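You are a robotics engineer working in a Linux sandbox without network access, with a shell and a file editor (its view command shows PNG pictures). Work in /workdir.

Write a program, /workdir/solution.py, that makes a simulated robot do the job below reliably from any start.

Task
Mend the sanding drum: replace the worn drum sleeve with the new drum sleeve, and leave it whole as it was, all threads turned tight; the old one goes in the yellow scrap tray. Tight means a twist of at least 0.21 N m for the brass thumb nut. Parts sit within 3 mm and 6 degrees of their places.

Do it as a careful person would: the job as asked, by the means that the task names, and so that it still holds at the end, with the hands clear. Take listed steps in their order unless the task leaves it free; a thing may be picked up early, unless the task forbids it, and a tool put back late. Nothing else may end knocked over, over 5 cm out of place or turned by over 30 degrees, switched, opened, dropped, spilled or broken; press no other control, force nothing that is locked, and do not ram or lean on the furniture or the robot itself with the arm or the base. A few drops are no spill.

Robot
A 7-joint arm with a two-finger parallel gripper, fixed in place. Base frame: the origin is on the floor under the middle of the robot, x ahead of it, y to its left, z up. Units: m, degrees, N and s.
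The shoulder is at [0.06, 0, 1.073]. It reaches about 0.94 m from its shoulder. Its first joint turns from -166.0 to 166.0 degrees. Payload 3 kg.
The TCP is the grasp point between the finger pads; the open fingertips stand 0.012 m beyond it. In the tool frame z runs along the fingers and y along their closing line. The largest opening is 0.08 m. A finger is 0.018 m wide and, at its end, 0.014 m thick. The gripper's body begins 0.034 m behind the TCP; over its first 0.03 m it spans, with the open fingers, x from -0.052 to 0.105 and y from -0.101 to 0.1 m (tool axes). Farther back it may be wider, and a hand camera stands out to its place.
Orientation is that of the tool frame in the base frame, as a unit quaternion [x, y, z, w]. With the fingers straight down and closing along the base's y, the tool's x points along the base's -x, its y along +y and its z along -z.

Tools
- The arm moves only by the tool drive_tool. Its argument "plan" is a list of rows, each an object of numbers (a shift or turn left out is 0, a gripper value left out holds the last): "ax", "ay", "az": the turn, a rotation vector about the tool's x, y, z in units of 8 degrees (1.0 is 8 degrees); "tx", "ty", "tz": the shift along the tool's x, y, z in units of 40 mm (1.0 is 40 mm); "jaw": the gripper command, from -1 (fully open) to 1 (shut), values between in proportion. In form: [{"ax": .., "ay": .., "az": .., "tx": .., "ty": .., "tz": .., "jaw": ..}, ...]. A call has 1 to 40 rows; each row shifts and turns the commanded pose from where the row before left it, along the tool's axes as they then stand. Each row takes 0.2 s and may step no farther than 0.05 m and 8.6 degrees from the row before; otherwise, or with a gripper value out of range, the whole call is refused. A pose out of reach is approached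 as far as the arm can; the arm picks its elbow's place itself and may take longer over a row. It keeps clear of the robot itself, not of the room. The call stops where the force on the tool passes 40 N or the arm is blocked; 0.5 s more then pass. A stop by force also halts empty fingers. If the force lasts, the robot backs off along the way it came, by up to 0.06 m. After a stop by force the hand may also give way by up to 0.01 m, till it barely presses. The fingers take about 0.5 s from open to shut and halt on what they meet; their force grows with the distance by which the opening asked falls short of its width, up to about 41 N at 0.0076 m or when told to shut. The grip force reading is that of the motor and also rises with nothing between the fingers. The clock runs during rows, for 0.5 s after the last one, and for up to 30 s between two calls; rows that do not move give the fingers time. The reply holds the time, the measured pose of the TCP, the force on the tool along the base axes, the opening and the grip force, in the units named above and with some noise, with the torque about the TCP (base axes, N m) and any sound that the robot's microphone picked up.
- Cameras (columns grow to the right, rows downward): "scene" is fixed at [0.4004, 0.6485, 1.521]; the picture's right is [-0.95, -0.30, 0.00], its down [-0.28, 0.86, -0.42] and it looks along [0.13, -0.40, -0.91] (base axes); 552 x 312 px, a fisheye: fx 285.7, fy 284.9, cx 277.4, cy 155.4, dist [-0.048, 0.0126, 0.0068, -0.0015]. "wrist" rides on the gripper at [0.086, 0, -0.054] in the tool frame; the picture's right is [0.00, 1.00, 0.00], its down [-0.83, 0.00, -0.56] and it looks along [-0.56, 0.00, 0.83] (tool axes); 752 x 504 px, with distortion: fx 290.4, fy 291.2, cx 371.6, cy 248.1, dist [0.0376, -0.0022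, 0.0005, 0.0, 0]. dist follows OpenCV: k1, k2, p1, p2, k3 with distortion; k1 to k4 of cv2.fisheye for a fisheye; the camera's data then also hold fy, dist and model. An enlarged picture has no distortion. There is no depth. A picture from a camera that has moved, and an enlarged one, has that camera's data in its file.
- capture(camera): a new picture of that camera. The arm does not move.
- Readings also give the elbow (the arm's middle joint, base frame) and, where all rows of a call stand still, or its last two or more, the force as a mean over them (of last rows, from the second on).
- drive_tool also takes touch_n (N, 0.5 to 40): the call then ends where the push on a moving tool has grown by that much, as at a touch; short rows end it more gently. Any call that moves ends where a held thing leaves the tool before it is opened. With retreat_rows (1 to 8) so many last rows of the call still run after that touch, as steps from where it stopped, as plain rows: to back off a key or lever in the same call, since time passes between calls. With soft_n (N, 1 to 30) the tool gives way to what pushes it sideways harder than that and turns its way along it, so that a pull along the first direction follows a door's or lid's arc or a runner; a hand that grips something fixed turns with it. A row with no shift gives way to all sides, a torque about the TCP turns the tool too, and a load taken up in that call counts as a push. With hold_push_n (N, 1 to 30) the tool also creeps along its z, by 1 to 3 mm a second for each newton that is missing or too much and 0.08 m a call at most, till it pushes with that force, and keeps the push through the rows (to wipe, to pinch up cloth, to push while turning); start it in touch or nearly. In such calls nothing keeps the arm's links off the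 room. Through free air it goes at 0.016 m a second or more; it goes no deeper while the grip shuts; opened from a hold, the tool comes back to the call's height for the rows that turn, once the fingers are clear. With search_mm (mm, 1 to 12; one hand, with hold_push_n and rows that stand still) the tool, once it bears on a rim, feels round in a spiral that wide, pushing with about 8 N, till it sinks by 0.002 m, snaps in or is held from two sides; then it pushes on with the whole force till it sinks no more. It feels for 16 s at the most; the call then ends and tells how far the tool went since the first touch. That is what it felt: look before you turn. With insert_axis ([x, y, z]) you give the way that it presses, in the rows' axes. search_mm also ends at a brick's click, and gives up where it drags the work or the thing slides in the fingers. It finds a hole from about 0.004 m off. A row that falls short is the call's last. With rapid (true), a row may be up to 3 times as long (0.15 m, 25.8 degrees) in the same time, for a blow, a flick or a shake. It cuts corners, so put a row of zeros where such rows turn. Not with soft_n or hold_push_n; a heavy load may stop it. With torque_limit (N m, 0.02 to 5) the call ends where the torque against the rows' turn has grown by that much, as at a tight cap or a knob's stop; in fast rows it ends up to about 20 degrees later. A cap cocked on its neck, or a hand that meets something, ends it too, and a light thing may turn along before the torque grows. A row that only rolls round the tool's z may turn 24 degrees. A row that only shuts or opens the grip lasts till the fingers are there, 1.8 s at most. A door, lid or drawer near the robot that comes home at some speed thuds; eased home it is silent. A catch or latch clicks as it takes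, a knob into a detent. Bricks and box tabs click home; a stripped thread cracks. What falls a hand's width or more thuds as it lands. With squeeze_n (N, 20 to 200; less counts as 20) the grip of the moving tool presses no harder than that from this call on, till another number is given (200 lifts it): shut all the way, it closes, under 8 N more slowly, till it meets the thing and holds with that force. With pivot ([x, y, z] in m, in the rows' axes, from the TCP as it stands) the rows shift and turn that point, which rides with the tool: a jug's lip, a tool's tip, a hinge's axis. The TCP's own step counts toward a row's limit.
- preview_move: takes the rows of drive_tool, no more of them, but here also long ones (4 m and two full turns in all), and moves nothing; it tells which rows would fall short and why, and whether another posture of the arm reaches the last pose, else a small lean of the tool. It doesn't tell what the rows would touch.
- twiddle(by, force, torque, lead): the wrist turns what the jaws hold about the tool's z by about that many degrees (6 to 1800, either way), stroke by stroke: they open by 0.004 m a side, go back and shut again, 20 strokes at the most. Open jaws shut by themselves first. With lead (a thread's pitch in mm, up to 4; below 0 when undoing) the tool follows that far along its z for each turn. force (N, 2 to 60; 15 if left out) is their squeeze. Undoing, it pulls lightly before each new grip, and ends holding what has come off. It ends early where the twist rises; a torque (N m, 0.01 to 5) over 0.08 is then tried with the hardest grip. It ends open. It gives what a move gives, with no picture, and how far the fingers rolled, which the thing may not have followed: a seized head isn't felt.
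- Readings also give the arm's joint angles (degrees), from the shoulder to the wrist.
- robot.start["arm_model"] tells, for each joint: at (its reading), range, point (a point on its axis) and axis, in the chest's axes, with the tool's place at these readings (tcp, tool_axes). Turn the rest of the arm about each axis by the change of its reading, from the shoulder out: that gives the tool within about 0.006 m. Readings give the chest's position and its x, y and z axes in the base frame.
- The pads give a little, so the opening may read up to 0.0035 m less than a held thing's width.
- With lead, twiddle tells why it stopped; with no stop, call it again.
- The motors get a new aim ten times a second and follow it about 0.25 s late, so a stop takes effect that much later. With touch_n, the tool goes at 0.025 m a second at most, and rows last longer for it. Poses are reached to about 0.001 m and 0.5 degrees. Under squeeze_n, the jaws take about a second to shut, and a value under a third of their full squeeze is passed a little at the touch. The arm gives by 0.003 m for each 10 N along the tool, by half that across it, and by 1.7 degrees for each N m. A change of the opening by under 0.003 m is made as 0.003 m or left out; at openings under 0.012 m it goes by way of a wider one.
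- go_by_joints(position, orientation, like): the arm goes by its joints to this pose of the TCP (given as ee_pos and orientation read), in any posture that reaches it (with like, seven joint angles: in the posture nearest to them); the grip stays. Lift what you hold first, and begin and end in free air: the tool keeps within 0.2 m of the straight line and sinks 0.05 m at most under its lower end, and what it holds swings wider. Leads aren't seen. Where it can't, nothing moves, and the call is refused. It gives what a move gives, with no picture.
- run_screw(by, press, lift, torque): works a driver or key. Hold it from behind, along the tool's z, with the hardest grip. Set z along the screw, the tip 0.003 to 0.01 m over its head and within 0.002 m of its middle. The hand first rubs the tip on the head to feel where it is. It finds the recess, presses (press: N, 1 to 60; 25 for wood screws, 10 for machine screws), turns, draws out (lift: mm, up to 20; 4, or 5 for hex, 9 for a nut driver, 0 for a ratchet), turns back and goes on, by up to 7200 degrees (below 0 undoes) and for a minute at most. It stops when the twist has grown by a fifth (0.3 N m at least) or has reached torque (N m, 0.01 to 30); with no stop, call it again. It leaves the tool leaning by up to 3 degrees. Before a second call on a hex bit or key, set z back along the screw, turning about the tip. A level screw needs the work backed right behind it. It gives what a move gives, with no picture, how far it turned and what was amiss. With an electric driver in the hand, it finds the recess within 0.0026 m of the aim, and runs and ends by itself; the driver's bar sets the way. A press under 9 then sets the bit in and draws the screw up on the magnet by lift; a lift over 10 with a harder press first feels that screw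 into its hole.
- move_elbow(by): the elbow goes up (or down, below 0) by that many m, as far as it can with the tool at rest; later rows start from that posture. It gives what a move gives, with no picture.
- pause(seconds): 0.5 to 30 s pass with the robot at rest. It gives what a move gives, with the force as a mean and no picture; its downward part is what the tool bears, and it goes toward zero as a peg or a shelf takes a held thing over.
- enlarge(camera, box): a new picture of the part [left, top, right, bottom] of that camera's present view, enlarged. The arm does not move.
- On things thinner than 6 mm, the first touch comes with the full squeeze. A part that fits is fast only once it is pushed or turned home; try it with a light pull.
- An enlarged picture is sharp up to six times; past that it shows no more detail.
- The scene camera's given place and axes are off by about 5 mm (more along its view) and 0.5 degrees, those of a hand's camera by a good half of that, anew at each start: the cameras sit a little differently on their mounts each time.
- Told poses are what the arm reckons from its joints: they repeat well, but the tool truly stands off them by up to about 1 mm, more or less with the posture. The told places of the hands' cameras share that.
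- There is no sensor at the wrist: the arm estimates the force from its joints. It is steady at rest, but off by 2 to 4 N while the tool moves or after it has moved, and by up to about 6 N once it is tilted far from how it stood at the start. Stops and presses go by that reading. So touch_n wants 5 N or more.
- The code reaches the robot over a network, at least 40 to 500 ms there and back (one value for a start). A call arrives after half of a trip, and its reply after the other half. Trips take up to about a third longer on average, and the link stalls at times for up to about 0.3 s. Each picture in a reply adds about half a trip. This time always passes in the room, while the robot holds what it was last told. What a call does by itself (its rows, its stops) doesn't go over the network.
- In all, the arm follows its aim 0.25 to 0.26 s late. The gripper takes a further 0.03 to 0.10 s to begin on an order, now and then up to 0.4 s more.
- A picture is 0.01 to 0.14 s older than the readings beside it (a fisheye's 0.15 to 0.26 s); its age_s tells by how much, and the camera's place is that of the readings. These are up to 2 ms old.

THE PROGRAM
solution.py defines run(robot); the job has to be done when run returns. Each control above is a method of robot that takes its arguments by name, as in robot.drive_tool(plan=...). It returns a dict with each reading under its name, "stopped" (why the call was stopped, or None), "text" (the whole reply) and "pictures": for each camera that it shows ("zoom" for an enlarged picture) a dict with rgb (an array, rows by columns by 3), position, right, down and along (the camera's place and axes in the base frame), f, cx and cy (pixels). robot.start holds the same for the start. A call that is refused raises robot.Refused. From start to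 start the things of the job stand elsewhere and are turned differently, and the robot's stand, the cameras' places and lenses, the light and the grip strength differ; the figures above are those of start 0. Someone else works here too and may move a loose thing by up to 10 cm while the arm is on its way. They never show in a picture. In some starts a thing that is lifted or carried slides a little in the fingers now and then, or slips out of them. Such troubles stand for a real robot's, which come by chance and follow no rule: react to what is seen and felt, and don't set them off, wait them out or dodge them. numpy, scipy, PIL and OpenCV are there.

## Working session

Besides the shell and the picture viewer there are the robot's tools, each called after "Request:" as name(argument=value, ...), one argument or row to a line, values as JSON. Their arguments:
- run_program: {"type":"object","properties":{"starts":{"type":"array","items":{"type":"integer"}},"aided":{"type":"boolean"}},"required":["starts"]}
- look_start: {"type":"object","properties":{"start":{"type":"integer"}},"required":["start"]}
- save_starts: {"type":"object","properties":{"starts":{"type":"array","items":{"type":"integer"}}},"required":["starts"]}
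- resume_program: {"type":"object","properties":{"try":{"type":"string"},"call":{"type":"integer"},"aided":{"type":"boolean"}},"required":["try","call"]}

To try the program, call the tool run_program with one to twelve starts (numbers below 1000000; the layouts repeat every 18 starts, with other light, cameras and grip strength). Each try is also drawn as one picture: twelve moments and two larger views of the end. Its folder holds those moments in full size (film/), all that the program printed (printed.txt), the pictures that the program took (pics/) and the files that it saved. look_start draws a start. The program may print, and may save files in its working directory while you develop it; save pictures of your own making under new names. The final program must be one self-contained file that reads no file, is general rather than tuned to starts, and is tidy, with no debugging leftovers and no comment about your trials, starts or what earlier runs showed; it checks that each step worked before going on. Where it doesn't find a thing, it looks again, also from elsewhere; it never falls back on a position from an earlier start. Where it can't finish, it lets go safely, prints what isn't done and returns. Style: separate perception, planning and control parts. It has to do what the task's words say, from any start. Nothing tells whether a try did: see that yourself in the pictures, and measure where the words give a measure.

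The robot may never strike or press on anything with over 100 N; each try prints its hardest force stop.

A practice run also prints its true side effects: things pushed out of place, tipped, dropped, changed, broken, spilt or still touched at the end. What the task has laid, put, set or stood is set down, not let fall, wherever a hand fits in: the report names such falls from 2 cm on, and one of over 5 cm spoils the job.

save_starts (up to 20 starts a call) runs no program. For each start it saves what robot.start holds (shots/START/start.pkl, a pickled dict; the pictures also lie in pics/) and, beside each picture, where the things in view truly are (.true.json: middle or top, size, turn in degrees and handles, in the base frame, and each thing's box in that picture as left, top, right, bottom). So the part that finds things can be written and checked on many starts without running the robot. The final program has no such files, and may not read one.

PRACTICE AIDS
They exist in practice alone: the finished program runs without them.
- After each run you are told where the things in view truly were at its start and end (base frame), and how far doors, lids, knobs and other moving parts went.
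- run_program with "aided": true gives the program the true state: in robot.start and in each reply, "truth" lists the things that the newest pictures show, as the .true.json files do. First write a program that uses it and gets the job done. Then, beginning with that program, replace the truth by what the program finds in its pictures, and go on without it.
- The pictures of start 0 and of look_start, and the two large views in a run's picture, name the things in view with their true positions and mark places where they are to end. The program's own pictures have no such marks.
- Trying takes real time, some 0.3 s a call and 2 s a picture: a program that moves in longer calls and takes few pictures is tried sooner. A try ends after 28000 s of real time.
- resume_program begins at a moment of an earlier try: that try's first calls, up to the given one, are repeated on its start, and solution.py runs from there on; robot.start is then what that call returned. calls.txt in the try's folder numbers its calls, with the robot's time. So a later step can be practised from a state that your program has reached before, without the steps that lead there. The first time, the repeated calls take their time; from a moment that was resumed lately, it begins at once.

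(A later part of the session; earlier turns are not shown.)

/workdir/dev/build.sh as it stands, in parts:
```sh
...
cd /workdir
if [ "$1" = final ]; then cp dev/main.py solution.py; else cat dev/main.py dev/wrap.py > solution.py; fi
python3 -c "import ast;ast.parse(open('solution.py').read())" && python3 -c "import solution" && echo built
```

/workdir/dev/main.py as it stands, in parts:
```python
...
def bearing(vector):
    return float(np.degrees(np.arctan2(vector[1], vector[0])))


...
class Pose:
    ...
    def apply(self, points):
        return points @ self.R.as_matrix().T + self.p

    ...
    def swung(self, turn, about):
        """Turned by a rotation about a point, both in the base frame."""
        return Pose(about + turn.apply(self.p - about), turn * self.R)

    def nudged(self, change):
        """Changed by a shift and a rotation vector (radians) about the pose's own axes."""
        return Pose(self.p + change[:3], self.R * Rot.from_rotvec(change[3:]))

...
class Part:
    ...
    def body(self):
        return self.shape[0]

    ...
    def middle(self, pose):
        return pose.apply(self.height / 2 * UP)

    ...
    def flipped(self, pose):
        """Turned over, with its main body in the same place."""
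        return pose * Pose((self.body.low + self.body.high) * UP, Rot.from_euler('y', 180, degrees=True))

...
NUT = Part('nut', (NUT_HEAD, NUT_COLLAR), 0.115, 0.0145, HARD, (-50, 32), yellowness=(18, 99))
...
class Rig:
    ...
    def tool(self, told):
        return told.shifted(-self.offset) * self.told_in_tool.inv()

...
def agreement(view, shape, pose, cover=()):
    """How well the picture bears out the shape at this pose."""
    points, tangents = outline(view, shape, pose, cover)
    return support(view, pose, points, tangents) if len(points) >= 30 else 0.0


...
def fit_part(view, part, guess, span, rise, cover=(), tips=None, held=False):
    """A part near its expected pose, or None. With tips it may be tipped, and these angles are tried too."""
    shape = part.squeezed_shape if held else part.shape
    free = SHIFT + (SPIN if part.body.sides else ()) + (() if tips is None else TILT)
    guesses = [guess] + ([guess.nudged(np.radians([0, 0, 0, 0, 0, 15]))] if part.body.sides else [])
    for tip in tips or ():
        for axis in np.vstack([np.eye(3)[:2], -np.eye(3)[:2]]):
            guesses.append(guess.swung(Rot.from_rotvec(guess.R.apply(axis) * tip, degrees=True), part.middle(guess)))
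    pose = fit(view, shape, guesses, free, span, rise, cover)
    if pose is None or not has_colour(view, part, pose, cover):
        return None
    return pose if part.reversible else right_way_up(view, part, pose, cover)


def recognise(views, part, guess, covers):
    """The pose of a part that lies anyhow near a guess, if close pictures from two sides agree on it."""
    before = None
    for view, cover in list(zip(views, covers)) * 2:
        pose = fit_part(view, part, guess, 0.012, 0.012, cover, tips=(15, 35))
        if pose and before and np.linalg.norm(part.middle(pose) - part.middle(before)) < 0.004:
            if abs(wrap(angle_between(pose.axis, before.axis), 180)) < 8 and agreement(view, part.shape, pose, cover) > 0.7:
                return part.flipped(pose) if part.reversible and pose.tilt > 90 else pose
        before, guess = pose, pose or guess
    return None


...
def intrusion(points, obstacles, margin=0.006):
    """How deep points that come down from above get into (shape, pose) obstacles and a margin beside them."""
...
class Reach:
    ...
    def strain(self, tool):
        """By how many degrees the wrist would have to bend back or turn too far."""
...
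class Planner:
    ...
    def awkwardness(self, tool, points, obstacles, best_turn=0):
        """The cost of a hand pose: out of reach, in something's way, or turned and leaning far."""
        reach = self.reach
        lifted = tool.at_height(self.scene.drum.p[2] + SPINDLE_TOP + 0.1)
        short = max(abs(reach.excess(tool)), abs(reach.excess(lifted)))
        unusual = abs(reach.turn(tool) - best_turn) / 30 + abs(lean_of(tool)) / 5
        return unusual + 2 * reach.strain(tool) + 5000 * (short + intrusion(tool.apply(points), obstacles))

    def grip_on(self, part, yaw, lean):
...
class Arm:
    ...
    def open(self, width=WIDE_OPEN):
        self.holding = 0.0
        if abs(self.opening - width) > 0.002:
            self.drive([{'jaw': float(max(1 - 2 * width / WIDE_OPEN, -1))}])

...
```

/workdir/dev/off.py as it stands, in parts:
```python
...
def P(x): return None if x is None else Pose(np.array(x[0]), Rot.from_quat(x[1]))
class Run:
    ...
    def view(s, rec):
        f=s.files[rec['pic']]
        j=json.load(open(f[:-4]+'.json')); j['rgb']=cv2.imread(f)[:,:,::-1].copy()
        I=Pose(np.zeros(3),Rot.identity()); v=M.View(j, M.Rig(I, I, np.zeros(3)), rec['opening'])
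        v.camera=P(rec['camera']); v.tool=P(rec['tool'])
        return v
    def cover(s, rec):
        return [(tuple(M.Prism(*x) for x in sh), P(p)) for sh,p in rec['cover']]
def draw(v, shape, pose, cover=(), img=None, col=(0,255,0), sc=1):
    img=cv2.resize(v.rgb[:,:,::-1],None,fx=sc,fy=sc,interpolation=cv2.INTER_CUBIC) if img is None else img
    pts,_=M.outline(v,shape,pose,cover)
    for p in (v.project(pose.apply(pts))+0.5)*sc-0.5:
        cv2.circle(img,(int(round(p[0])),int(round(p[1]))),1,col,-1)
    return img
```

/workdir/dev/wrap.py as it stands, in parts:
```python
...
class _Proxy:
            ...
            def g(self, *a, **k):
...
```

```bash
cd /workdir && ls runs | tail -12 && ls runs/030_start10 && ls runs/030_start10/pics | sed -n 160,220p && cat dev/x4.py dev/off.py dev/wrap.py dev/drop.py
```

```text
029_start13
029_start14
029_start16
029_start3
029_start5
029_start9
030_start0
030_start1
030_start10
030_start12
030_start13
030_start8
calls.txt
film
film.png
fits.pkl
log.txt
pics
printed.txt
solution.py
383_zoom.png
385_zoom.json
385_zoom.png
387_wrist.json
387_wrist.png
389_zoom.json
389_zoom.png
391_zoom.json
391_zoom.png
396_zoom.json
396_zoom.png
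407_wrist.json
407_wrist.png
409_zoom.json
409_zoom.png
412_zoom.json
412_zoom.png
414_zoom.json
414_zoom.png
416_zoom.json
416_zoom.png
419_zoom.json
419_zoom.png
421_zoom.json
421_zoom.png
423_zoom.json
423_zoom.png
425_zoom.json
425_zoom.png
427_zoom.json
427_zoom.png
429_zoom.json
429_zoom.png
431_zoom.json
431_zoom.png
434_zoom.json
434_zoom.png
436_wrist.json
436_wrist.png
438_zoom.json
438_zoom.png
440_zoom.json
440_zoom.png
442_zoom.json
442_zoom.png
444_zoom.json
444_zoom.png
447_zoom.json
447_zoom.png
449_zoom.json
449_zoom.png
451_zoom.json
451_zoom.png
453_zoom.json
453_zoom.png
455_zoom.json
455_zoom.png
457_zoom.json
457_zoom.png
459_zoom.json
459_zoom.png
from off import *
r=Run('runs/027_start14'); rec=r.fits[-1]; print(rec['pic'],rec['tag'],rec['free'],rec['span'],rec['rise'],len(rec['guesses']))
v=r.view(rec); cov=r.cover(rec); print(r.files[rec['pic']])
img=None
for g in rec['guesses'][:3]:
    g=P(g); s,sc=M.sweep(v,M.NUT.shape,g,rec['span'],rec['rise'],cov)
    p=M.refine(v,M.NUT.shape,s,rec['free'],cov)
    print(g.p,g.tilt,'sweep',s.p,sc,'ref',p.p,p.tilt,M.agreement(v,M.NUT.shape,p,cov), len(M.outline(v,M.NUT.shape,g,cov)[0]))
g=P(rec['guesses'][0])
img=draw(v,M.NUT.shape,g,cov); img=draw(v,M.NUT.shape,M.sweep(v,M.NUT.shape,g,rec['span'],rec['rise'],cov)[0],cov,img,(255,0,255))
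print(rec['truth']['brass thumb nut'], v.camera.p)
cv2.imwrite('work/m.png',img)
import sys, glob, json, pickle, importlib.util
import numpy as np, cv2
sys.path.insert(0,'/workdir/dev')
import main as M
from main import Pose, Rot, UP
def P(x): return None if x is None else Pose(np.array(x[0]), Rot.from_quat(x[1]))
class Run:
    def __init__(s, d):
        s.d=d; s.fits=pickle.load(open(d+'/fits.pkl','rb'))
        fs=sorted(glob.glob(d+'/pics/*.png'), key=lambda f:(int(f.split('/')[-1].split('_')[0]), f))
        s.files=[f for f in fs if 'scene' not in f]
    def view(s, rec):
        f=s.files[rec['pic']]
        j=json.load(open(f[:-4]+'.json')); j['rgb']=cv2.imread(f)[:,:,::-1].copy()
        I=Pose(np.zeros(3),Rot.identity()); v=M.View(j, M.Rig(I, I, np.zeros(3)), rec['opening'])
        v.camera=P(rec['camera']); v.tool=P(rec['tool'])
        return v
    def cover(s, rec):
        return [(tuple(M.Prism(*x) for x in sh), P(p)) for sh,p in rec['cover']]
def draw(v, shape, pose, cover=(), img=None, col=(0,255,0), sc=1):
    img=cv2.resize(v.rgb[:,:,::-1],None,fx=sc,fy=sc,interpolation=cv2.INTER_CUBIC) if img is None else img
    pts,_=M.outline(v,shape,pose,cover)
    for p in (v.project(pose.apply(pts))+0.5)*sc-0.5:
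        cv2.circle(img,(int(round(p[0])),int(round(p[1]))),1,col,-1)
    return img


# ---------------------------------------------------------------- DEV WRAPPER
import time as _time, traceback as _tb, functools as _ft
_LOG = []
_FITS = []
import pickle as _pickle
_TRUTH = {}
_NAMES = {'nut': 'brass thumb nut', 'washer': 'clamp washer', 'worn sleeve': 'worn drum sleeve', 'new sleeve': 'new drum sleeve'}
_STATE = {'n': 0, 'pics': 0, 'clock': 0.0}
def _log(s):
    _LOG.append(f"[{_STATE['n']:4d} {_STATE['clock']:7.1f}] {s}")
def _f(v, k=4):
    return '[' + ' '.join(f'{x:.{k}f}' for x in v) + ']'
def _note_truth(r):
    for t in r.get('truth', []) or []:
        if 'centre' in t:
            _TRUTH[t['name']] = t
class _Proxy:
    def __init__(self, robot):
        self._r = robot
        self.start = robot.start
        self.Refused = robot.Refused
        _note_truth(robot.start)
    def __getattr__(self, name):
        fn = getattr(self._r, name)
        def call(**kw):
            _STATE['n'] += 1
            r = fn(**kw)
            _STATE['clock'] = r.get('clock', _STATE['clock']) or _STATE['clock']
            _note_truth(r)
            if name == 'drive_tool':
                p = Pose(np.array(r['ee_pos']), Rot.from_quat(r['orientation']))
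                opts = {k: v for k, v in kw.items() if k != 'plan'}
                jaw = [row['jaw'] for row in kw['plan'] if 'jaw' in row]
                snd = [l for l in r['text'].split('\n') if any(w in l.lower() for w in ('sound', 'heard', 'thud', 'crack', 'click'))]
                _log(f"  drive n={len(kw['plan'])} {opts or ''} {'jaw=%.2f' % jaw[0] if jaw else ''} -> {_f(p.p)} yaw {p.yaw:.1f} lean {lean_of(p):.1f} F{_f(r['wrist_force'],1)} Tz {r['ft_torque'][2]:.2f} w {r['gripper_width']:.4f} g {r['grip_force']:.0f} j3 {r['joint angles'][2]:.0f} j7 {r['joint angles'][6]:.0f} {'STOP ' + str(r['stopped'])[11:60] if r['stopped'] else ''} {snd or ''}" + (' TEXT ' + r['text'][:300].replace('\n', ' | ') if 'search_mm' in kw else ''))
            elif name in ('move_elbow', 'go_by_joints'):
                _log(f"  elbow {_f(r['elbow'],3)} j {_f(r['joint angles'],0)} {_f(r['ee_pos'])} {r['stopped']} {r['text'][:200]!r}")
            elif name == 'preview_move':
                _log('  preview ' + r['text'][:150])
            else:
                _STATE['pics'] += 1
                _log(f"  {name} pic#{_STATE['pics']} {kw.get('box', '')}")
            return r
        return call
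def _cmp(name, pose):
    t = _TRUTH.get(name)
    if t is None or pose is None:
        return ''
    h = {'sanding drum': 0.129, 'yellow scrap tray': 0.035, 'brass thumb nut': 0.016, 'clamp washer': 0.009}.get(name, 0.074)
    return f" err_mm {_f((pose.apply(h / 2 * UP) - t['centre']) * 1000, 1)} true yaw {t['yaw']} tilt {t['tilt']}"
def _desc(p):
    return 'None' if p is None else f'{_f(p.p)} yaw {p.yaw:.1f} tilt {p.tilt:.1f}'
_fit0 = fit
def fit(view, shape, guesses, free, span, rise=0.0, cover=(), least=0.6):
    t0 = _time.process_time()
    r = _fit0(view, shape, guesses, free, span, rise, cover, least)
    tag = {DRUM: 'DRUM', WHOLE_DRUM: 'WHOLE', CAP: 'CAP', (TRAY,): 'TRAY', NUT.shape: 'NUT', NUT.squeezed_shape: 'NUT', NEW.squeezed_shape: 'SLEEVE', WASHER.shape: 'WASHER', NEW.shape: 'SLEEVE', (BASE,): 'BASE'}.get(shape, '?')
    name = {'DRUM': 'sanding drum', 'WHOLE': 'sanding drum', 'CAP': 'sanding drum', 'BASE': 'sanding drum', 'TRAY': 'yellow scrap tray', 'NUT': 'brass thumb nut', 'WASHER': 'clamp washer'}.get(tag)
    if tag == 'SLEEVE' and r is not None:
        c = [n for n in ('worn drum sleeve', 'new drum sleeve') if n in _TRUTH]
        name = min(c, key=lambda n: np.linalg.norm(np.array(_TRUTH[n]['centre'][:2]) - r.p[:2]), default=None)
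    q = agreement(view, shape, r, cover) if r is not None else 0
    _pk = lambda p: None if p is None else (p.p, p.R.as_quat())
    _sh = lambda s: [tuple(vars(x).values()) for x in s]
    _FITS.append(dict(pic=_STATE['pics'], tag=tag, name=name, camera=_pk(view.camera), tool=_pk(view.tool), opening=view.opening, guesses=[_pk(g) for g in guesses],
                      free=free, span=span, rise=rise, cover=[(_sh(s), _pk(p)) for s, p in cover], result=_pk(r), q=q, truth=dict(_TRUTH)))
    _log(f"    fit {tag} {_desc(r)} q {q:.2f}{_cmp(name, r)} ({_time.process_time()-t0:.1f}s)")
    return r
_solve0 = solve_rig
def solve_rig(rig, sightings, height):
    r = _solve0(rig, sightings, height)
    m = r[0].told_in_tool.inv() * r[0].camera_in_tool
    _log(f"    rig told {_f(r[0].told_in_tool.p)} offset {_f(r[0].offset)} mount {_f(m.p)} {_f(m.R.as_rotvec(degrees=True), 2)} point {_f(r[1])} misfit {r[2]:.5f}")
    return r
def _trace(cls, names):
    for n in names:
        def make(n, f):
            @_ft.wraps(f)
            def g(self, *a, **k):
                args = ' '.join(x.name if isinstance(x, Part) else (f'{x:.4g}' if isinstance(x, (int, float)) else '') for x in a)
                _log(f'> {n} {args}')
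                try:
                    r = f(self, *a, **k)
                except Exception as e:
                    _log(f'< {n} raised {type(e).__name__}: {e}')
                    raise
                if isinstance(r, (bool, float, np.bool_)):
                    _log(f'< {n} = {r}')
                return r
            return g
        if hasattr(cls, n):
            setattr(cls, n, make(n, getattr(cls, n)))
for _c in (Job, Scout, Handler, Fitter):
    _trace(_c, [n for n in vars(_c) if not n.startswith('_') and callable(getattr(_c, n)) and n not in
                ('steps', 'attempt', 'above', 'gap', 'stroke_start', 'vantages', 'scan', 'see_grasp', 'see_drum', 'locate', 'turn', 'press', 'withdraw',
                 'look_from_above', 'release', 'is_parked', 'homeward', 'drum_yaw', 'travel', 'straighten')])
_run0 = run
def run(robot):
    try:
        _run0(_Proxy(robot))
    except BaseException:
        print(_tb.format_exc())
        _LOG.append(_tb.format_exc())
    finally:
        _pickle.dump(_FITS, open('fits.pkl', 'wb'))
        open('log.txt', 'w').write('\n'.join(_LOG) + '\n')
        print('calls', _STATE['n'], 'pics', _STATE['pics'], 'clock', _STATE['clock'])


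# ---------------------------------------------------------------- DEV: deliberate drops
_DROP = {'left': 6, 'job': None, 'rng': None, 'per': {}}
_init0 = Job.__init__
def _init(self, robot):
    _init0(self, robot)
    _DROP['job'] = self
    _DROP['rng'] = np.random.default_rng(int(robot.start['pictures']['wrist']['rgb'].astype(int).sum()) + _SEED)
Job.__init__ = _init
_drive0 = Arm.drive
def _drive(self, rows, **options):
    job, rng = _DROP['job'], _DROP['rng']
    part = job.scene.held
    if part and self.holding and _DROP['left'] and len(rows) >= 4 and 'search_mm' not in options and _DROP['per'].get(part.name, 0) < (1 if part.tall else 2):
        if rng.random() < (0.12 if options else 0.45):
            _DROP['left'] -= 1
            _DROP['per'][part.name] = _DROP['per'].get(part.name, 0) + 1
            k = int(rng.integers(1, min(len(rows), 40) - 1))
            plan = [dict(r) for r in rows[:k + 2]]
            plan[k]['jaw'] = float(max(1 - 2 * (part.width + 0.02) / 0.08, -1))
            _log(f'DROP {part.name} at row {k} of {len(rows)}')
            print(f'  DROP {part.name} at row {k} of {len(rows)}')
            self.reading = self.robot.drive_tool(plan=plan, **options)
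            self.aim = self.pose
            self.holding = 0.0
            raise Trouble('the part has slipped out of the fingers')
    return _drive0(self, rows, **options)
Arm.drive = _drive
_SEED = 1
```

```bash
cd /workdir && cat > dev/x7.py <<'E'
from off import *
r=Run('runs/030_start10')
ims=[]
for rec in r.fits:
    if rec['pic'] in (87,88,91,92,98,99) and rec['tag']=='NUT' and rec['span']>0.01:
        v=r.view(rec); cov=r.cover(rec); g=P(rec['guesses'][0])
        print(rec['pic'], r.files[rec['pic']], 'guess',g.p.round(4),round(g.tilt),round(M.bearing(g.axis)),'res',rec['result'] is not None, rec['q'], rec['truth'].get('brass thumb nut',{}).get('centre'), rec['truth'].get('brass thumb nut',{}).get('tilt'))
        if not any(k==rec['pic'] for k,_ in ims):
            ims.append((rec['pic'],cv2.resize(draw(v,M.NUT.shape,g,cov),(564,378))))
rows=[np.hstack([i for _,i in ims[k:k+2]]) for k in range(0,len(ims)-1,2)]
cv2.imwrite('work/m.png',np.vstack(rows))
E
python3 dev/x7.py
```

```text
88 runs/030_start10/pics/416_zoom.png guess [0.0555 0.4248 0.7564] 89 87 res False 0 [0.054, 0.435, 0.755] 90
88 runs/030_start10/pics/416_zoom.png guess [0.0555 0.4248 0.7564] 89 87 res False 0 [0.054, 0.435, 0.755] 90
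88 runs/030_start10/pics/416_zoom.png guess [0.0555 0.4248 0.7564] 89 87 res False 0 [0.054, 0.435, 0.755] 90
88 runs/030_start10/pics/416_zoom.png guess [0.0555 0.4248 0.7564] 89 87 res False 0 [0.054, 0.435, 0.755] 90
92 runs/030_start10/pics/425_zoom.png guess [0.048  0.4395 0.7549] 70 -12 res False 0 [0.054, 0.435, 0.755] 90
92 runs/030_start10/pics/425_zoom.png guess [0.048  0.4395 0.7549] 70 -12 res False 0 [0.054, 0.435, 0.755] 90
92 runs/030_start10/pics/425_zoom.png guess [0.048  0.4395 0.7549] 70 -12 res False 0 [0.054, 0.435, 0.755] 90
92 runs/030_start10/pics/425_zoom.png guess [0.048  0.4395 0.7549] 70 -12 res False 0 [0.054, 0.435, 0.755] 90
99 runs/030_start10/pics/440_zoom.png guess [0.0567 0.4263 0.7564] 89 84 res False 0 [0.054, 0.435, 0.755] 90
99 runs/030_start10/pics/440_zoom.png guess [0.0567 0.4263 0.7564] 89 84 res False 0 [0.054, 0.435, 0.755] 90
99 runs/030_start10/pics/440_zoom.png guess [0.0567 0.4263 0.7564] 89 84 res False 0 [0.054, 0.435, 0.755] 90
99 runs/030_start10/pics/440_zoom.png guess [0.0567 0.4263 0.7564] 89 84 res False 0 [0.054, 0.435, 0.755] 90
```

```bash
cd /workdir && cat > dev/x7.py <<'E'
from off import *
r=Run('runs/030_start10')
ims=[]
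for pic in (88,92,99):
    recs=[rec for rec in r.fits if rec['pic']==pic and rec['tag']=='NUT' and rec['span']>0.01][:2]
    for k,rec in enumerate(recs):
        rec=dict(rec); rec['pic']=pic-1+k
        v=r.view(rec); cov=r.cover(rec); g=P(rec['guesses'][0])
        ims.append(cv2.resize(draw(v,M.NUT.shape,g,cov),(564,378)))
rows=[np.hstack(ims[k:k+2]) for k in range(0,len(ims)-1,2)]
cv2.imwrite('work/m.png',np.vstack(rows))
E
python3 dev/x7.py
```

```text
(no output)
```

View /workdir/work/m.png

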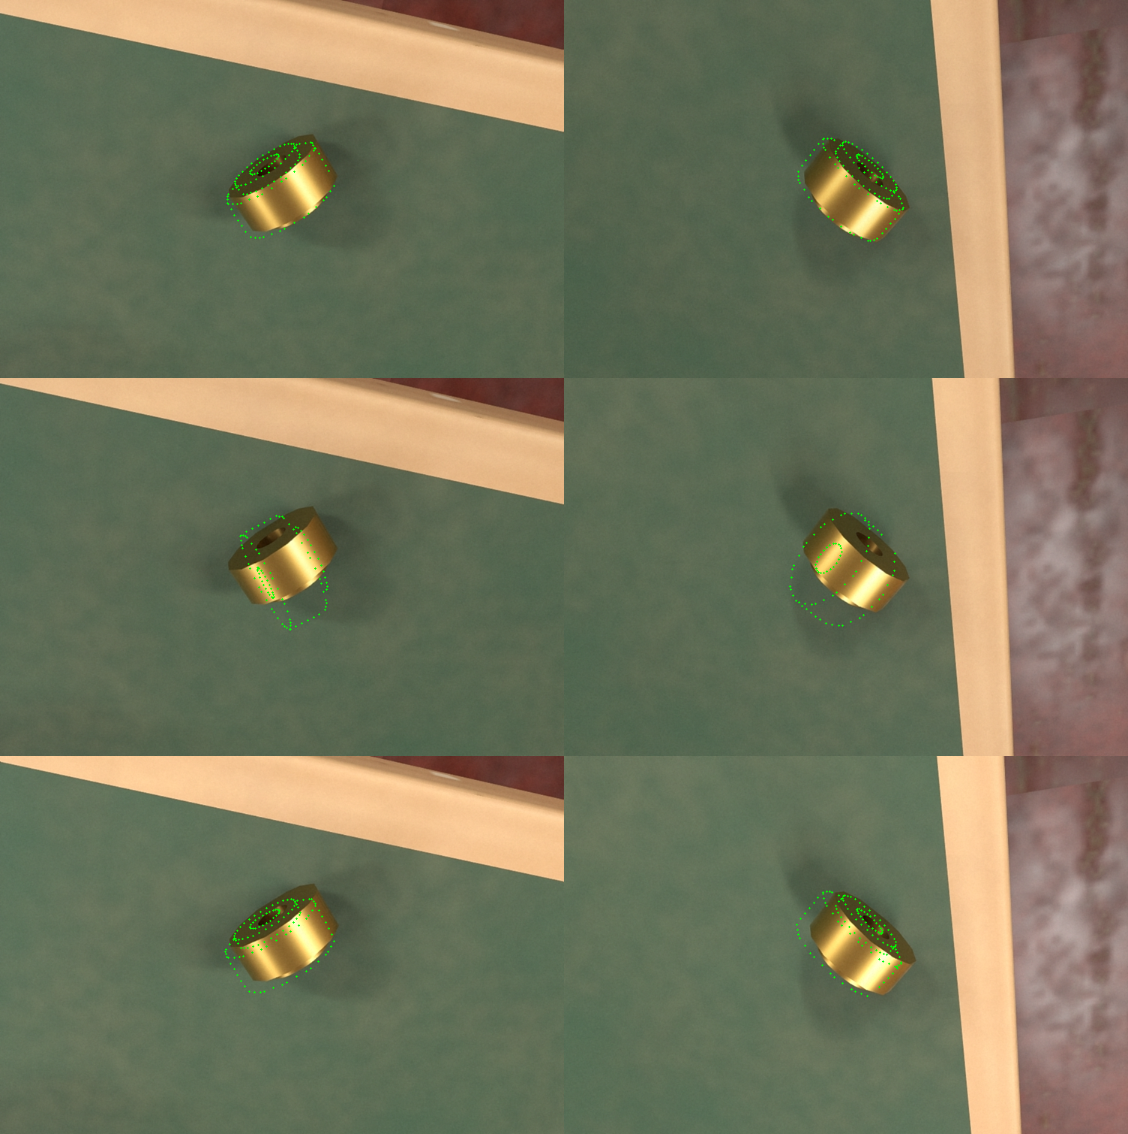

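```bash
cd /workdir && python3 - <<'E'
s=open('dev/main.py').read()
old="""    guesses = [guess] + ([guess.nudged(np.radians([0, 0, 0, 0, 0, 15]))] if part.body.sides else [])
    for tip in tips or ():
        for axis in np.vstack([np.eye(3)[:2], -np.eye(3)[:2]]):
            guesses.append(guess.swung(Rot.from_rotvec(guess.R.apply(axis) * tip, degrees=True), part.middle(guess)))
"""
new="""    guesses = [guess] + ([guess.nudged(np.radians([0, 0, 0, 0, 0, 15]))] if part.body.sides else [])
    for tip in tips or ():
        for axis in np.vstack([np.eye(3)[:2], -np.eye(3)[:2]]):
            guesses.append(guess.swung(Rot.from_rotvec(guess.R.apply(axis) * tip, degrees=True), part.middle(guess)))
    if tips and not part.reversible:
        guesses += [part.flipped(g) for g in guesses]
"""
assert old in s
s=s.replace(old,new)
open('dev/main.py','w').write(s)
E
cat > dev/x8.py <<'E'
from off import *
import time
r=Run('runs/030_start10')
for pic in (88,92,99,103):
    recs=[rec for rec in r.fits if rec['pic']==pic and rec['tag']=='NUT' and rec['span']>0.01][:2]
    if not recs: continue
    vs=[];cs=[]
    for k,rec in enumerate(recs):
        rec=dict(rec); rec['pic']=pic-1+k
        vs.append(r.view(rec)); cs.append(r.cover(rec))
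    g=P(recs[0]['guesses'][0])
    t=time.time()
    p=M.recognise(vs,M.NUT,g,cs)
    print(pic, None if p is None else (M.NUT.middle(p).round(4), p.tilt, M.bearing(p.axis), [M.agreement(v,M.NUT.shape,p,c) for v,c in zip(vs,cs)]), time.time()-t)
E
python3 dev/x8.py
```

```text
88 (array([0.0544, 0.4348, 0.7566]), 90.15180156040111, -92.91494255223438, [0.32795698924731187, 0.912087912087912]) 1.457150936126709
92 None 10.792760372161865
99 (array([0.0544, 0.4345, 0.757 ]), 90.15997115145798, -92.95259328933618, [0.9095744680851061, 0.9139194139194138]) 1.6035997867584229
103 None 10.458991289138794
```

```bash
cd /workdir && python3 - <<'E'
s=open('dev/main.py').read()
old="""    if tips and not part.reversible:
        guesses += [part.flipped(g) for g in guesses]
"""
s=s.replace(old,"")
old="""        pose = fit_part(view, part, guess, 0.012, 0.012, cover, tips=(15, 35))
        if pose and before"""
new="""        ways = [guess] if part.reversible else [guess, part.flipped(guess)]
        pose = next(filter(None, (fit_part(view, part, way, 0.012, 0.012, cover, tips=(15, 35)) for way in ways)), None)
        if pose and before"""
assert old in s
s=s.replace(old,new)

old="""        return unusual + 2 * reach.strain(tool) + 5000 * (short + intrusion(tool.apply(points), obstacles))
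"""
new="""        depth = intrusion(tool.apply(points), obstacles)
        return unusual + 2 * reach.strain(tool) + 5000 * short + 2000 * depth + 2e6 * depth ** 2
"""
assert old in s
s=s.replace(old,new)
open('dev/main.py','w').write(s)
E
python3 dev/x8.py; grep -n "met something" -B14 runs/030_start13/log.txt | cut -c1-220 | head -120; cat dev/t_grip.py
```

```text
88 (array([0.0544, 0.4348, 0.7566]), 90.15180156040111, -92.91494255223438, [0.32795698924731187, 0.912087912087912]) 1.847527265548706
92 None 12.424507856369019
99 (array([0.0544, 0.4345, 0.757 ]), 90.15997115145798, -92.95259328933618, [0.9095744680851061, 0.9139194139194138]) 1.802539348602295
103 None 12.808406352996826
294-[ 130   242.2] > pick nut 0
295-[ 130   242.2] > approach nut 0
296-[ 131   244.8]   drive n=1  jaw=-0.20 -> [0.6025 0.0736 0.9362] yaw 33.2 lean 0.1 F[-0.4 0.0 0.2] Tz -0.14 w 0.0483 g 0 j3 -0 j7 -25  
297-[ 131   244.8] > choose_grip nut 0
298-[ 132   244.8]   preview every row is in reach
299-[ 133   247.8]   drive n=7   -> [0.6030 0.0738 0.9285] yaw 0.4 lean 29.9 F[-0.2 0.4 1.2] Tz -0.14 w 0.0483 g 0 j3 -26 j7 29  
300-[ 134   253.2]   drive n=22 {'touch_n': 8}  -> [0.6033 0.0737 0.8228] yaw 0.6 lean 29.9 F[0.3 0.5 1.3] Tz -0.07 w 0.0483 g 0 j3 -24 j7 30  
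301-[ 134   253.2] > see nut
302-[ 135   253.2]   enlarge pic#29 [264, 159, 479, 324]
303-[ 135   253.2]     fit NUT [0.6107 0.0743 0.7727] yaw -179.8 tilt 90.3 q 0.94 err_mm [-0.3 0.3 0.7] true yaw -90.0 tilt 90 (0.3s)
304-[ 135   253.2] < see = True
305-[ 136   255.3]   drive n=1   -> [0.6036 0.0752 0.8219] yaw 0.6 lean 29.9 F[0.2 0.4 1.2] Tz -0.18 w 0.0483 g 0 j3 -24 j7 30  
306-[ 137   258.3]   drive n=10 {'touch_n': 6}  -> [0.6035 0.0746 0.7823] yaw 0.6 lean 29.9 F[1.0 0.4 1.4] Tz -0.06 w 0.0480 g 0 j3 -23 j7 31 STOP row 10: the force on the tool changed by as much  
307-[ 138   259.9]   drive n=2 {'touch_n': 6}  -> [0.6036 0.0745 0.7823] yaw 0.6 lean 30.1 F[0.6 0.1 0.9] Tz -0.02 w 0.0483 g 0 j3 -23 j7 31 STOP row 2: the force on the tool changed by as much a 
308:[ 138   259.9] < pick raised Trouble: the fingers met something at the nut
309:[ 138   259.9] < put_aside raised Trouble: the fingers met something at the nut
310:[ 138   259.9] < remove_nut raised Trouble: the fingers met something at the nut
--
316-[ 139   263.7] > pick nut 0
317-[ 139   263.7] > approach nut 0
318-[ 139   263.7] > choose_grip nut 0
319-[ 140   263.7]   preview every row is in reach
320-[ 141   270.3]   drive n=25   -> [0.6023 0.0744 0.9293] yaw -179.8 lean -40.2 F[0.4 0.1 1.4] Tz -0.06 w 0.0483 g 0 j3 -1 j7 -48  
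321-[ 142   275.7]   drive n=22 {'touch_n': 8}  -> [0.6025 0.0744 0.8224] yaw -180.0 lean -40.1 F[0.2 0.0 2.5] Tz -0.19 w 0.0483 g 0 j3 12 j7 -30  
322-[ 142   275.7] > see nut
323-[ 143   275.7]   enlarge pic#30 [265, 277, 480, 421]
324-[ 143   275.7]     fit NUT [0.6111 0.0742 0.7724] yaw -179.6 tilt 89.9 q 0.92 err_mm [0.1 0.1 0.4] true yaw -90.0 tilt 90 (0.2s)
325-[ 143   275.7] < see = True
326-[ 144   277.8]   drive n=1   -> [0.6024 0.0745 0.8226] yaw -180.0 lean -40.1 F[0.2 -0.1 2.5] Tz -0.18 w 0.0483 g 0 j3 12 j7 -30  
327-[ 145   280.9]   drive n=10 {'touch_n': 6}  -> [0.6038 0.0735 0.7811] yaw -180.0 lean -40.1 F[0.5 0.1 0.7] Tz -0.04 w 0.0483 g 0 j3 14 j7 -27 STOP row 10: the force on the tool changed by as much  
328-[ 146   282.4]   drive n=2 {'touch_n': 6}  -> [0.6033 0.0747 0.7809] yaw -179.5 lean -40.2 F[-0.8 0.1 0.6] Tz -0.02 w 0.0483 g 0 j3 14 j7 -28 STOP row 2: the force on the tool changed by as much a 
329-[ 147   283.9]   drive n=1 {'touch_n': 6}  -> [0.6032 0.0740 0.7808] yaw -179.5 lean -40.2 F[-1.1 1.0 3.6] Tz -0.22 w 0.0483 g 0 j3 14 j7 -28 STOP row 1: the force on the tool changed by as much a 
330:[ 147   283.9] < pick raised Trouble: the fingers met something at the nut
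331:[ 147   283.9] < put_aside raised Trouble: the fingers met something at the nut
332:[ 147   283.9] < remove_nut raised Trouble: the fingers met something at the nut
--
399-[ 163   330.8]     fit NUT [0.6105 0.0738 0.7731] yaw -179.6 tilt 90.2 q 0.92 err_mm [-0.5 -0.2 1.1] true yaw -90.0 tilt 90 (0.2s)
400-[ 163   330.8] < confirm = True
401-[ 163   330.8] > choose_grip nut 0
402-[ 164   330.8]   preview would fall short: row 9 (row 9: joint 5 at its end (1 is at the shoulder); short by 0.06 m and 0.0 degrees; no clear posture reaches the last pose fro
403-[ 165   330.8]   preview every row is in reach
404-[ 166   338.4]   drive n=9   -> [0.6027 0.0732 0.9623] yaw 0.3 lean 50.3 F[0.5 0.0 0.5] Tz -0.19 w 0.0483 g 0 j3 -80 j7 -95  
405-[ 167   344.9]   drive n=28 {'touch_n': 8}  -> [0.6029 0.0738 0.8226] yaw 0.3 lean 50.2 F[-0.5 -0.5 2.2] Tz -0.07 w 0.0483 g 0 j3 -64 j7 -99  
406-[ 167   344.9] > see nut
407-[ 168   344.9]   enlarge pic#35 [265, 116, 480, 324]
408-[ 168   344.9]     fit NUT [0.6111 0.0746 0.7725] yaw -180.0 tilt 89.7 q 0.95 err_mm [0.1 0.6 0.6] true yaw -90.0 tilt 90 (0.4s)
409-[ 168   344.9] < see = True
410-[ 169   347.3]   drive n=1   -> [0.6043 0.0742 0.8230] yaw -0.2 lean 50.1 F[-0.8 0.4 1.3] Tz -0.19 w 0.0483 g 0 j3 -63 j7 -99  
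411-[ 170   350.4]   drive n=10 {'touch_n': 6}  -> [0.6037 0.0746 0.7812] yaw -0.3 lean 49.9 F[0.4 -0.7 3.2] Tz 0.00 w 0.0483 g 0 j3 -60 j7 -99 STOP row 10: the force on the tool changed by as much  
412-[ 171   351.8]   drive n=2 {'touch_n': 6}  -> [0.6035 0.0746 0.7811] yaw -0.2 lean 49.8 F[-0.8 1.0 2.3] Tz -0.17 w 0.0483 g 0 j3 -59 j7 -98 STOP row 2: the force on the tool changed by as much a 
413:[ 171   351.8] < pick raised Trouble: the fingers met something at the nut
414:[ 171   351.8] < put_aside raised Trouble: the fingers met something at the nut
415:[ 171   351.8] < remove_nut raised Trouble: the fingers met something at the nut
--
678-[ 279   584.6]   drive n=20 {'touch_n': 8}  -> [0.8268 -0.0186 0.8395] yaw -81.6 lean 5.1 F[0.1 0.0 0.6] Tz -0.04 w 0.0700 g 0 j3 -5 j7 82 STOP row 20: the force on the tool changed by as much  
679-[ 280   586.7]   drive n=3 {'touch_n': 8}  -> [0.8269 -0.0189 0.8304] yaw -81.6 lean 5.1 F[-0.9 0.1 0.6] Tz 0.03 w 0.0700 g 0 j3 -5 j7 82 STOP row 3: the force on the tool changed by as much a 
680-[ 281   587.8]   drive n=1 {'touch_n': 8}  -> [0.8264 -0.0187 0.8295] yaw -81.6 lean 5.0 F[-0.6 -0.5 2.0] Tz 0.06 w 0.0700 g 0 j3 -5 j7 82  
681-[ 281   587.8] > see new sleeve
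682-[ 282   587.8]   enlarge pic#55 [265, 196, 480, 405]
683-[ 282   587.8]     fit SLEEVE [0.8263 -0.0132 0.7677] yaw -261.7 tilt 90.2 q 0.93 err_mm [0.5 0.2 0.6] true yaw -172.0 tilt 90 (0.3s)
684-[ 282   587.8] < see = True
685-[ 283   590.0]   drive n=1   -> [0.8263 -0.0187 0.8292] yaw -81.6 lean 5.0 F[-0.8 -0.1 1.4] Tz 0.05 w 0.0700 g 0 j3 -5 j7 82  
686-[ 284   591.9]   drive n=12 {'touch_n': 6}  -> [0.8266 -0.0181 0.8168] yaw -81.6 lean 5.0 F[0.0 0.3 1.6] Tz -0.10 w 0.0700 g 0 j3 -5 j7 82 STOP row 5: the force on the tool changed by as much a 
687-[ 285   593.6]   drive n=10 {'touch_n': 6}  -> [0.8267 -0.0183 0.8156] yaw -82.1 lean 5.1 F[-0.3 -1.0 1.1] Tz -0.01 w 0.0700 g 0 j3 -5 j7 83 STOP row 2: the force on the tool changed by as much a 
688-[ 286   595.4]   drive n=9 {'touch_n': 6}  -> [0.8266 -0.0175 0.8042] yaw -82.0 lean 5.0 F[-0.4 -0.7 1.7] Tz 0.07 w 0.0700 g 0 j3 -5 j7 83 STOP row 4: the force on the tool changed by as much a 
689-[ 287   596.8]   drive n=7 {'touch_n': 6}  -> [0.8266 -0.0174 0.8031] yaw -81.5 lean 4.9 F[-0.7 -0.5 2.3] Tz 0.06 w 0.0700 g 0 j3 -5 j7 82 STOP row 3: the force on the tool changed by as much a 
690-[ 288   598.4]   drive n=7 {'touch_n': 6}  -> [0.8270 -0.0175 0.7999] yaw -81.5 lean 5.1 F[0.1 -0.3 3.1] Tz -0.05 w 0.0700 g 0 j3 -5 j7 82 STOP row 3: the force on the tool changed by as much a 
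691-[ 289   600.0]   drive n=6 {'touch_n': 6}  -> [0.8268 -0.0181 0.7962] yaw -82.1 lean 5.1 F[-0.2 0.3 1.3] Tz -0.06 w 0.0700 g 0 j3 -5 j7 83 STOP row 3: the force on the tool changed by as much a 
692:[ 289   600.0] < pick raised Trouble: the fingers met something at the new sleeve
693:[ 289   600.0] < take raised Trouble: the fingers met something at the new sleeve
694:[ 289   600.0] < fit_on raised Trouble: the fingers met something at the new sleeve
from off import *
from multiprocessing import Pool
st=pickle.load(open('shots/0/start.pkl','rb'))
M.clutter=lambda *a,**k:0
LAY=[([0.675,0.07],0),([0.463,0.491],45),([0.357,0.598],45),([0.499,0.597],45)]
def job(a):
    seed,name,tilt=a; rng=np.random.default_rng(seed); part={'n':M.NUT,'w':M.WASHER,'s':M.NEW}[name]
    xy,ah=LAY[seed%4]; sc=M.Scene(); sc.drum=M.upright([*xy,0.757]); sc.board=M.upright([*xy,0.74],ah-90)
    sc.tray=sc.board*M.upright([-0.215,0,0.017],90)
    pl=M.Planner(sc,st)
    spot=sc.board.apply(np.array([rng.uniform(-.2,.2),rng.uniform(-.3,-.15),0]))
    sc.where[part]=part.resting(spot,Rot.from_euler('yz',[tilt,rng.uniform(0,360)],degrees=True))
    out=[]
    for k in range(6):
        yaw,lean=pl.grips(part)[0]; tool,grasp=pl.grip_on(part,yaw,lean)
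        out.append(f'grip t{pl.reach.turn(tool):.0f} l{lean} s{pl.reach.strain(tool):.0f} i{1000*M.intrusion(tool.apply(M.hand_points(M.opening_for(part))),sc.obstacles(part)):.0f}')
        if (tool*grasp).tilt<6 and -15<M.upright_lean(grasp)<35: break
        sc.held,sc.grasp=part,grasp; del sc.where[part]
        spot,yaw=pl.parking(None)[0]; l=M.resting_lean(part,grasp); t=pl.carrying(spot,yaw,l); p=t*grasp
        tl=90*round(p.tilt/90); out.append(f'park t{pl.reach.turn(t):.0f} l{l:.0f} s{pl.reach.strain(t):.0f} ->{tl}')
        sc.where[part]=part.resting(spot,Rot.from_euler('yz',[tl,M.bearing(p.axis)],degrees=True)); sc.held=None
    return f'{name} {tilt} lay{seed%4} n={k}: '+' | '.join(out)
if __name__=='__main__':
    for r in Pool(2).imap(job,[(s,n,t) for n,t in (('n',90),('n',180),('w',90),('s',90)) for s in range(12)]): print(r)
```

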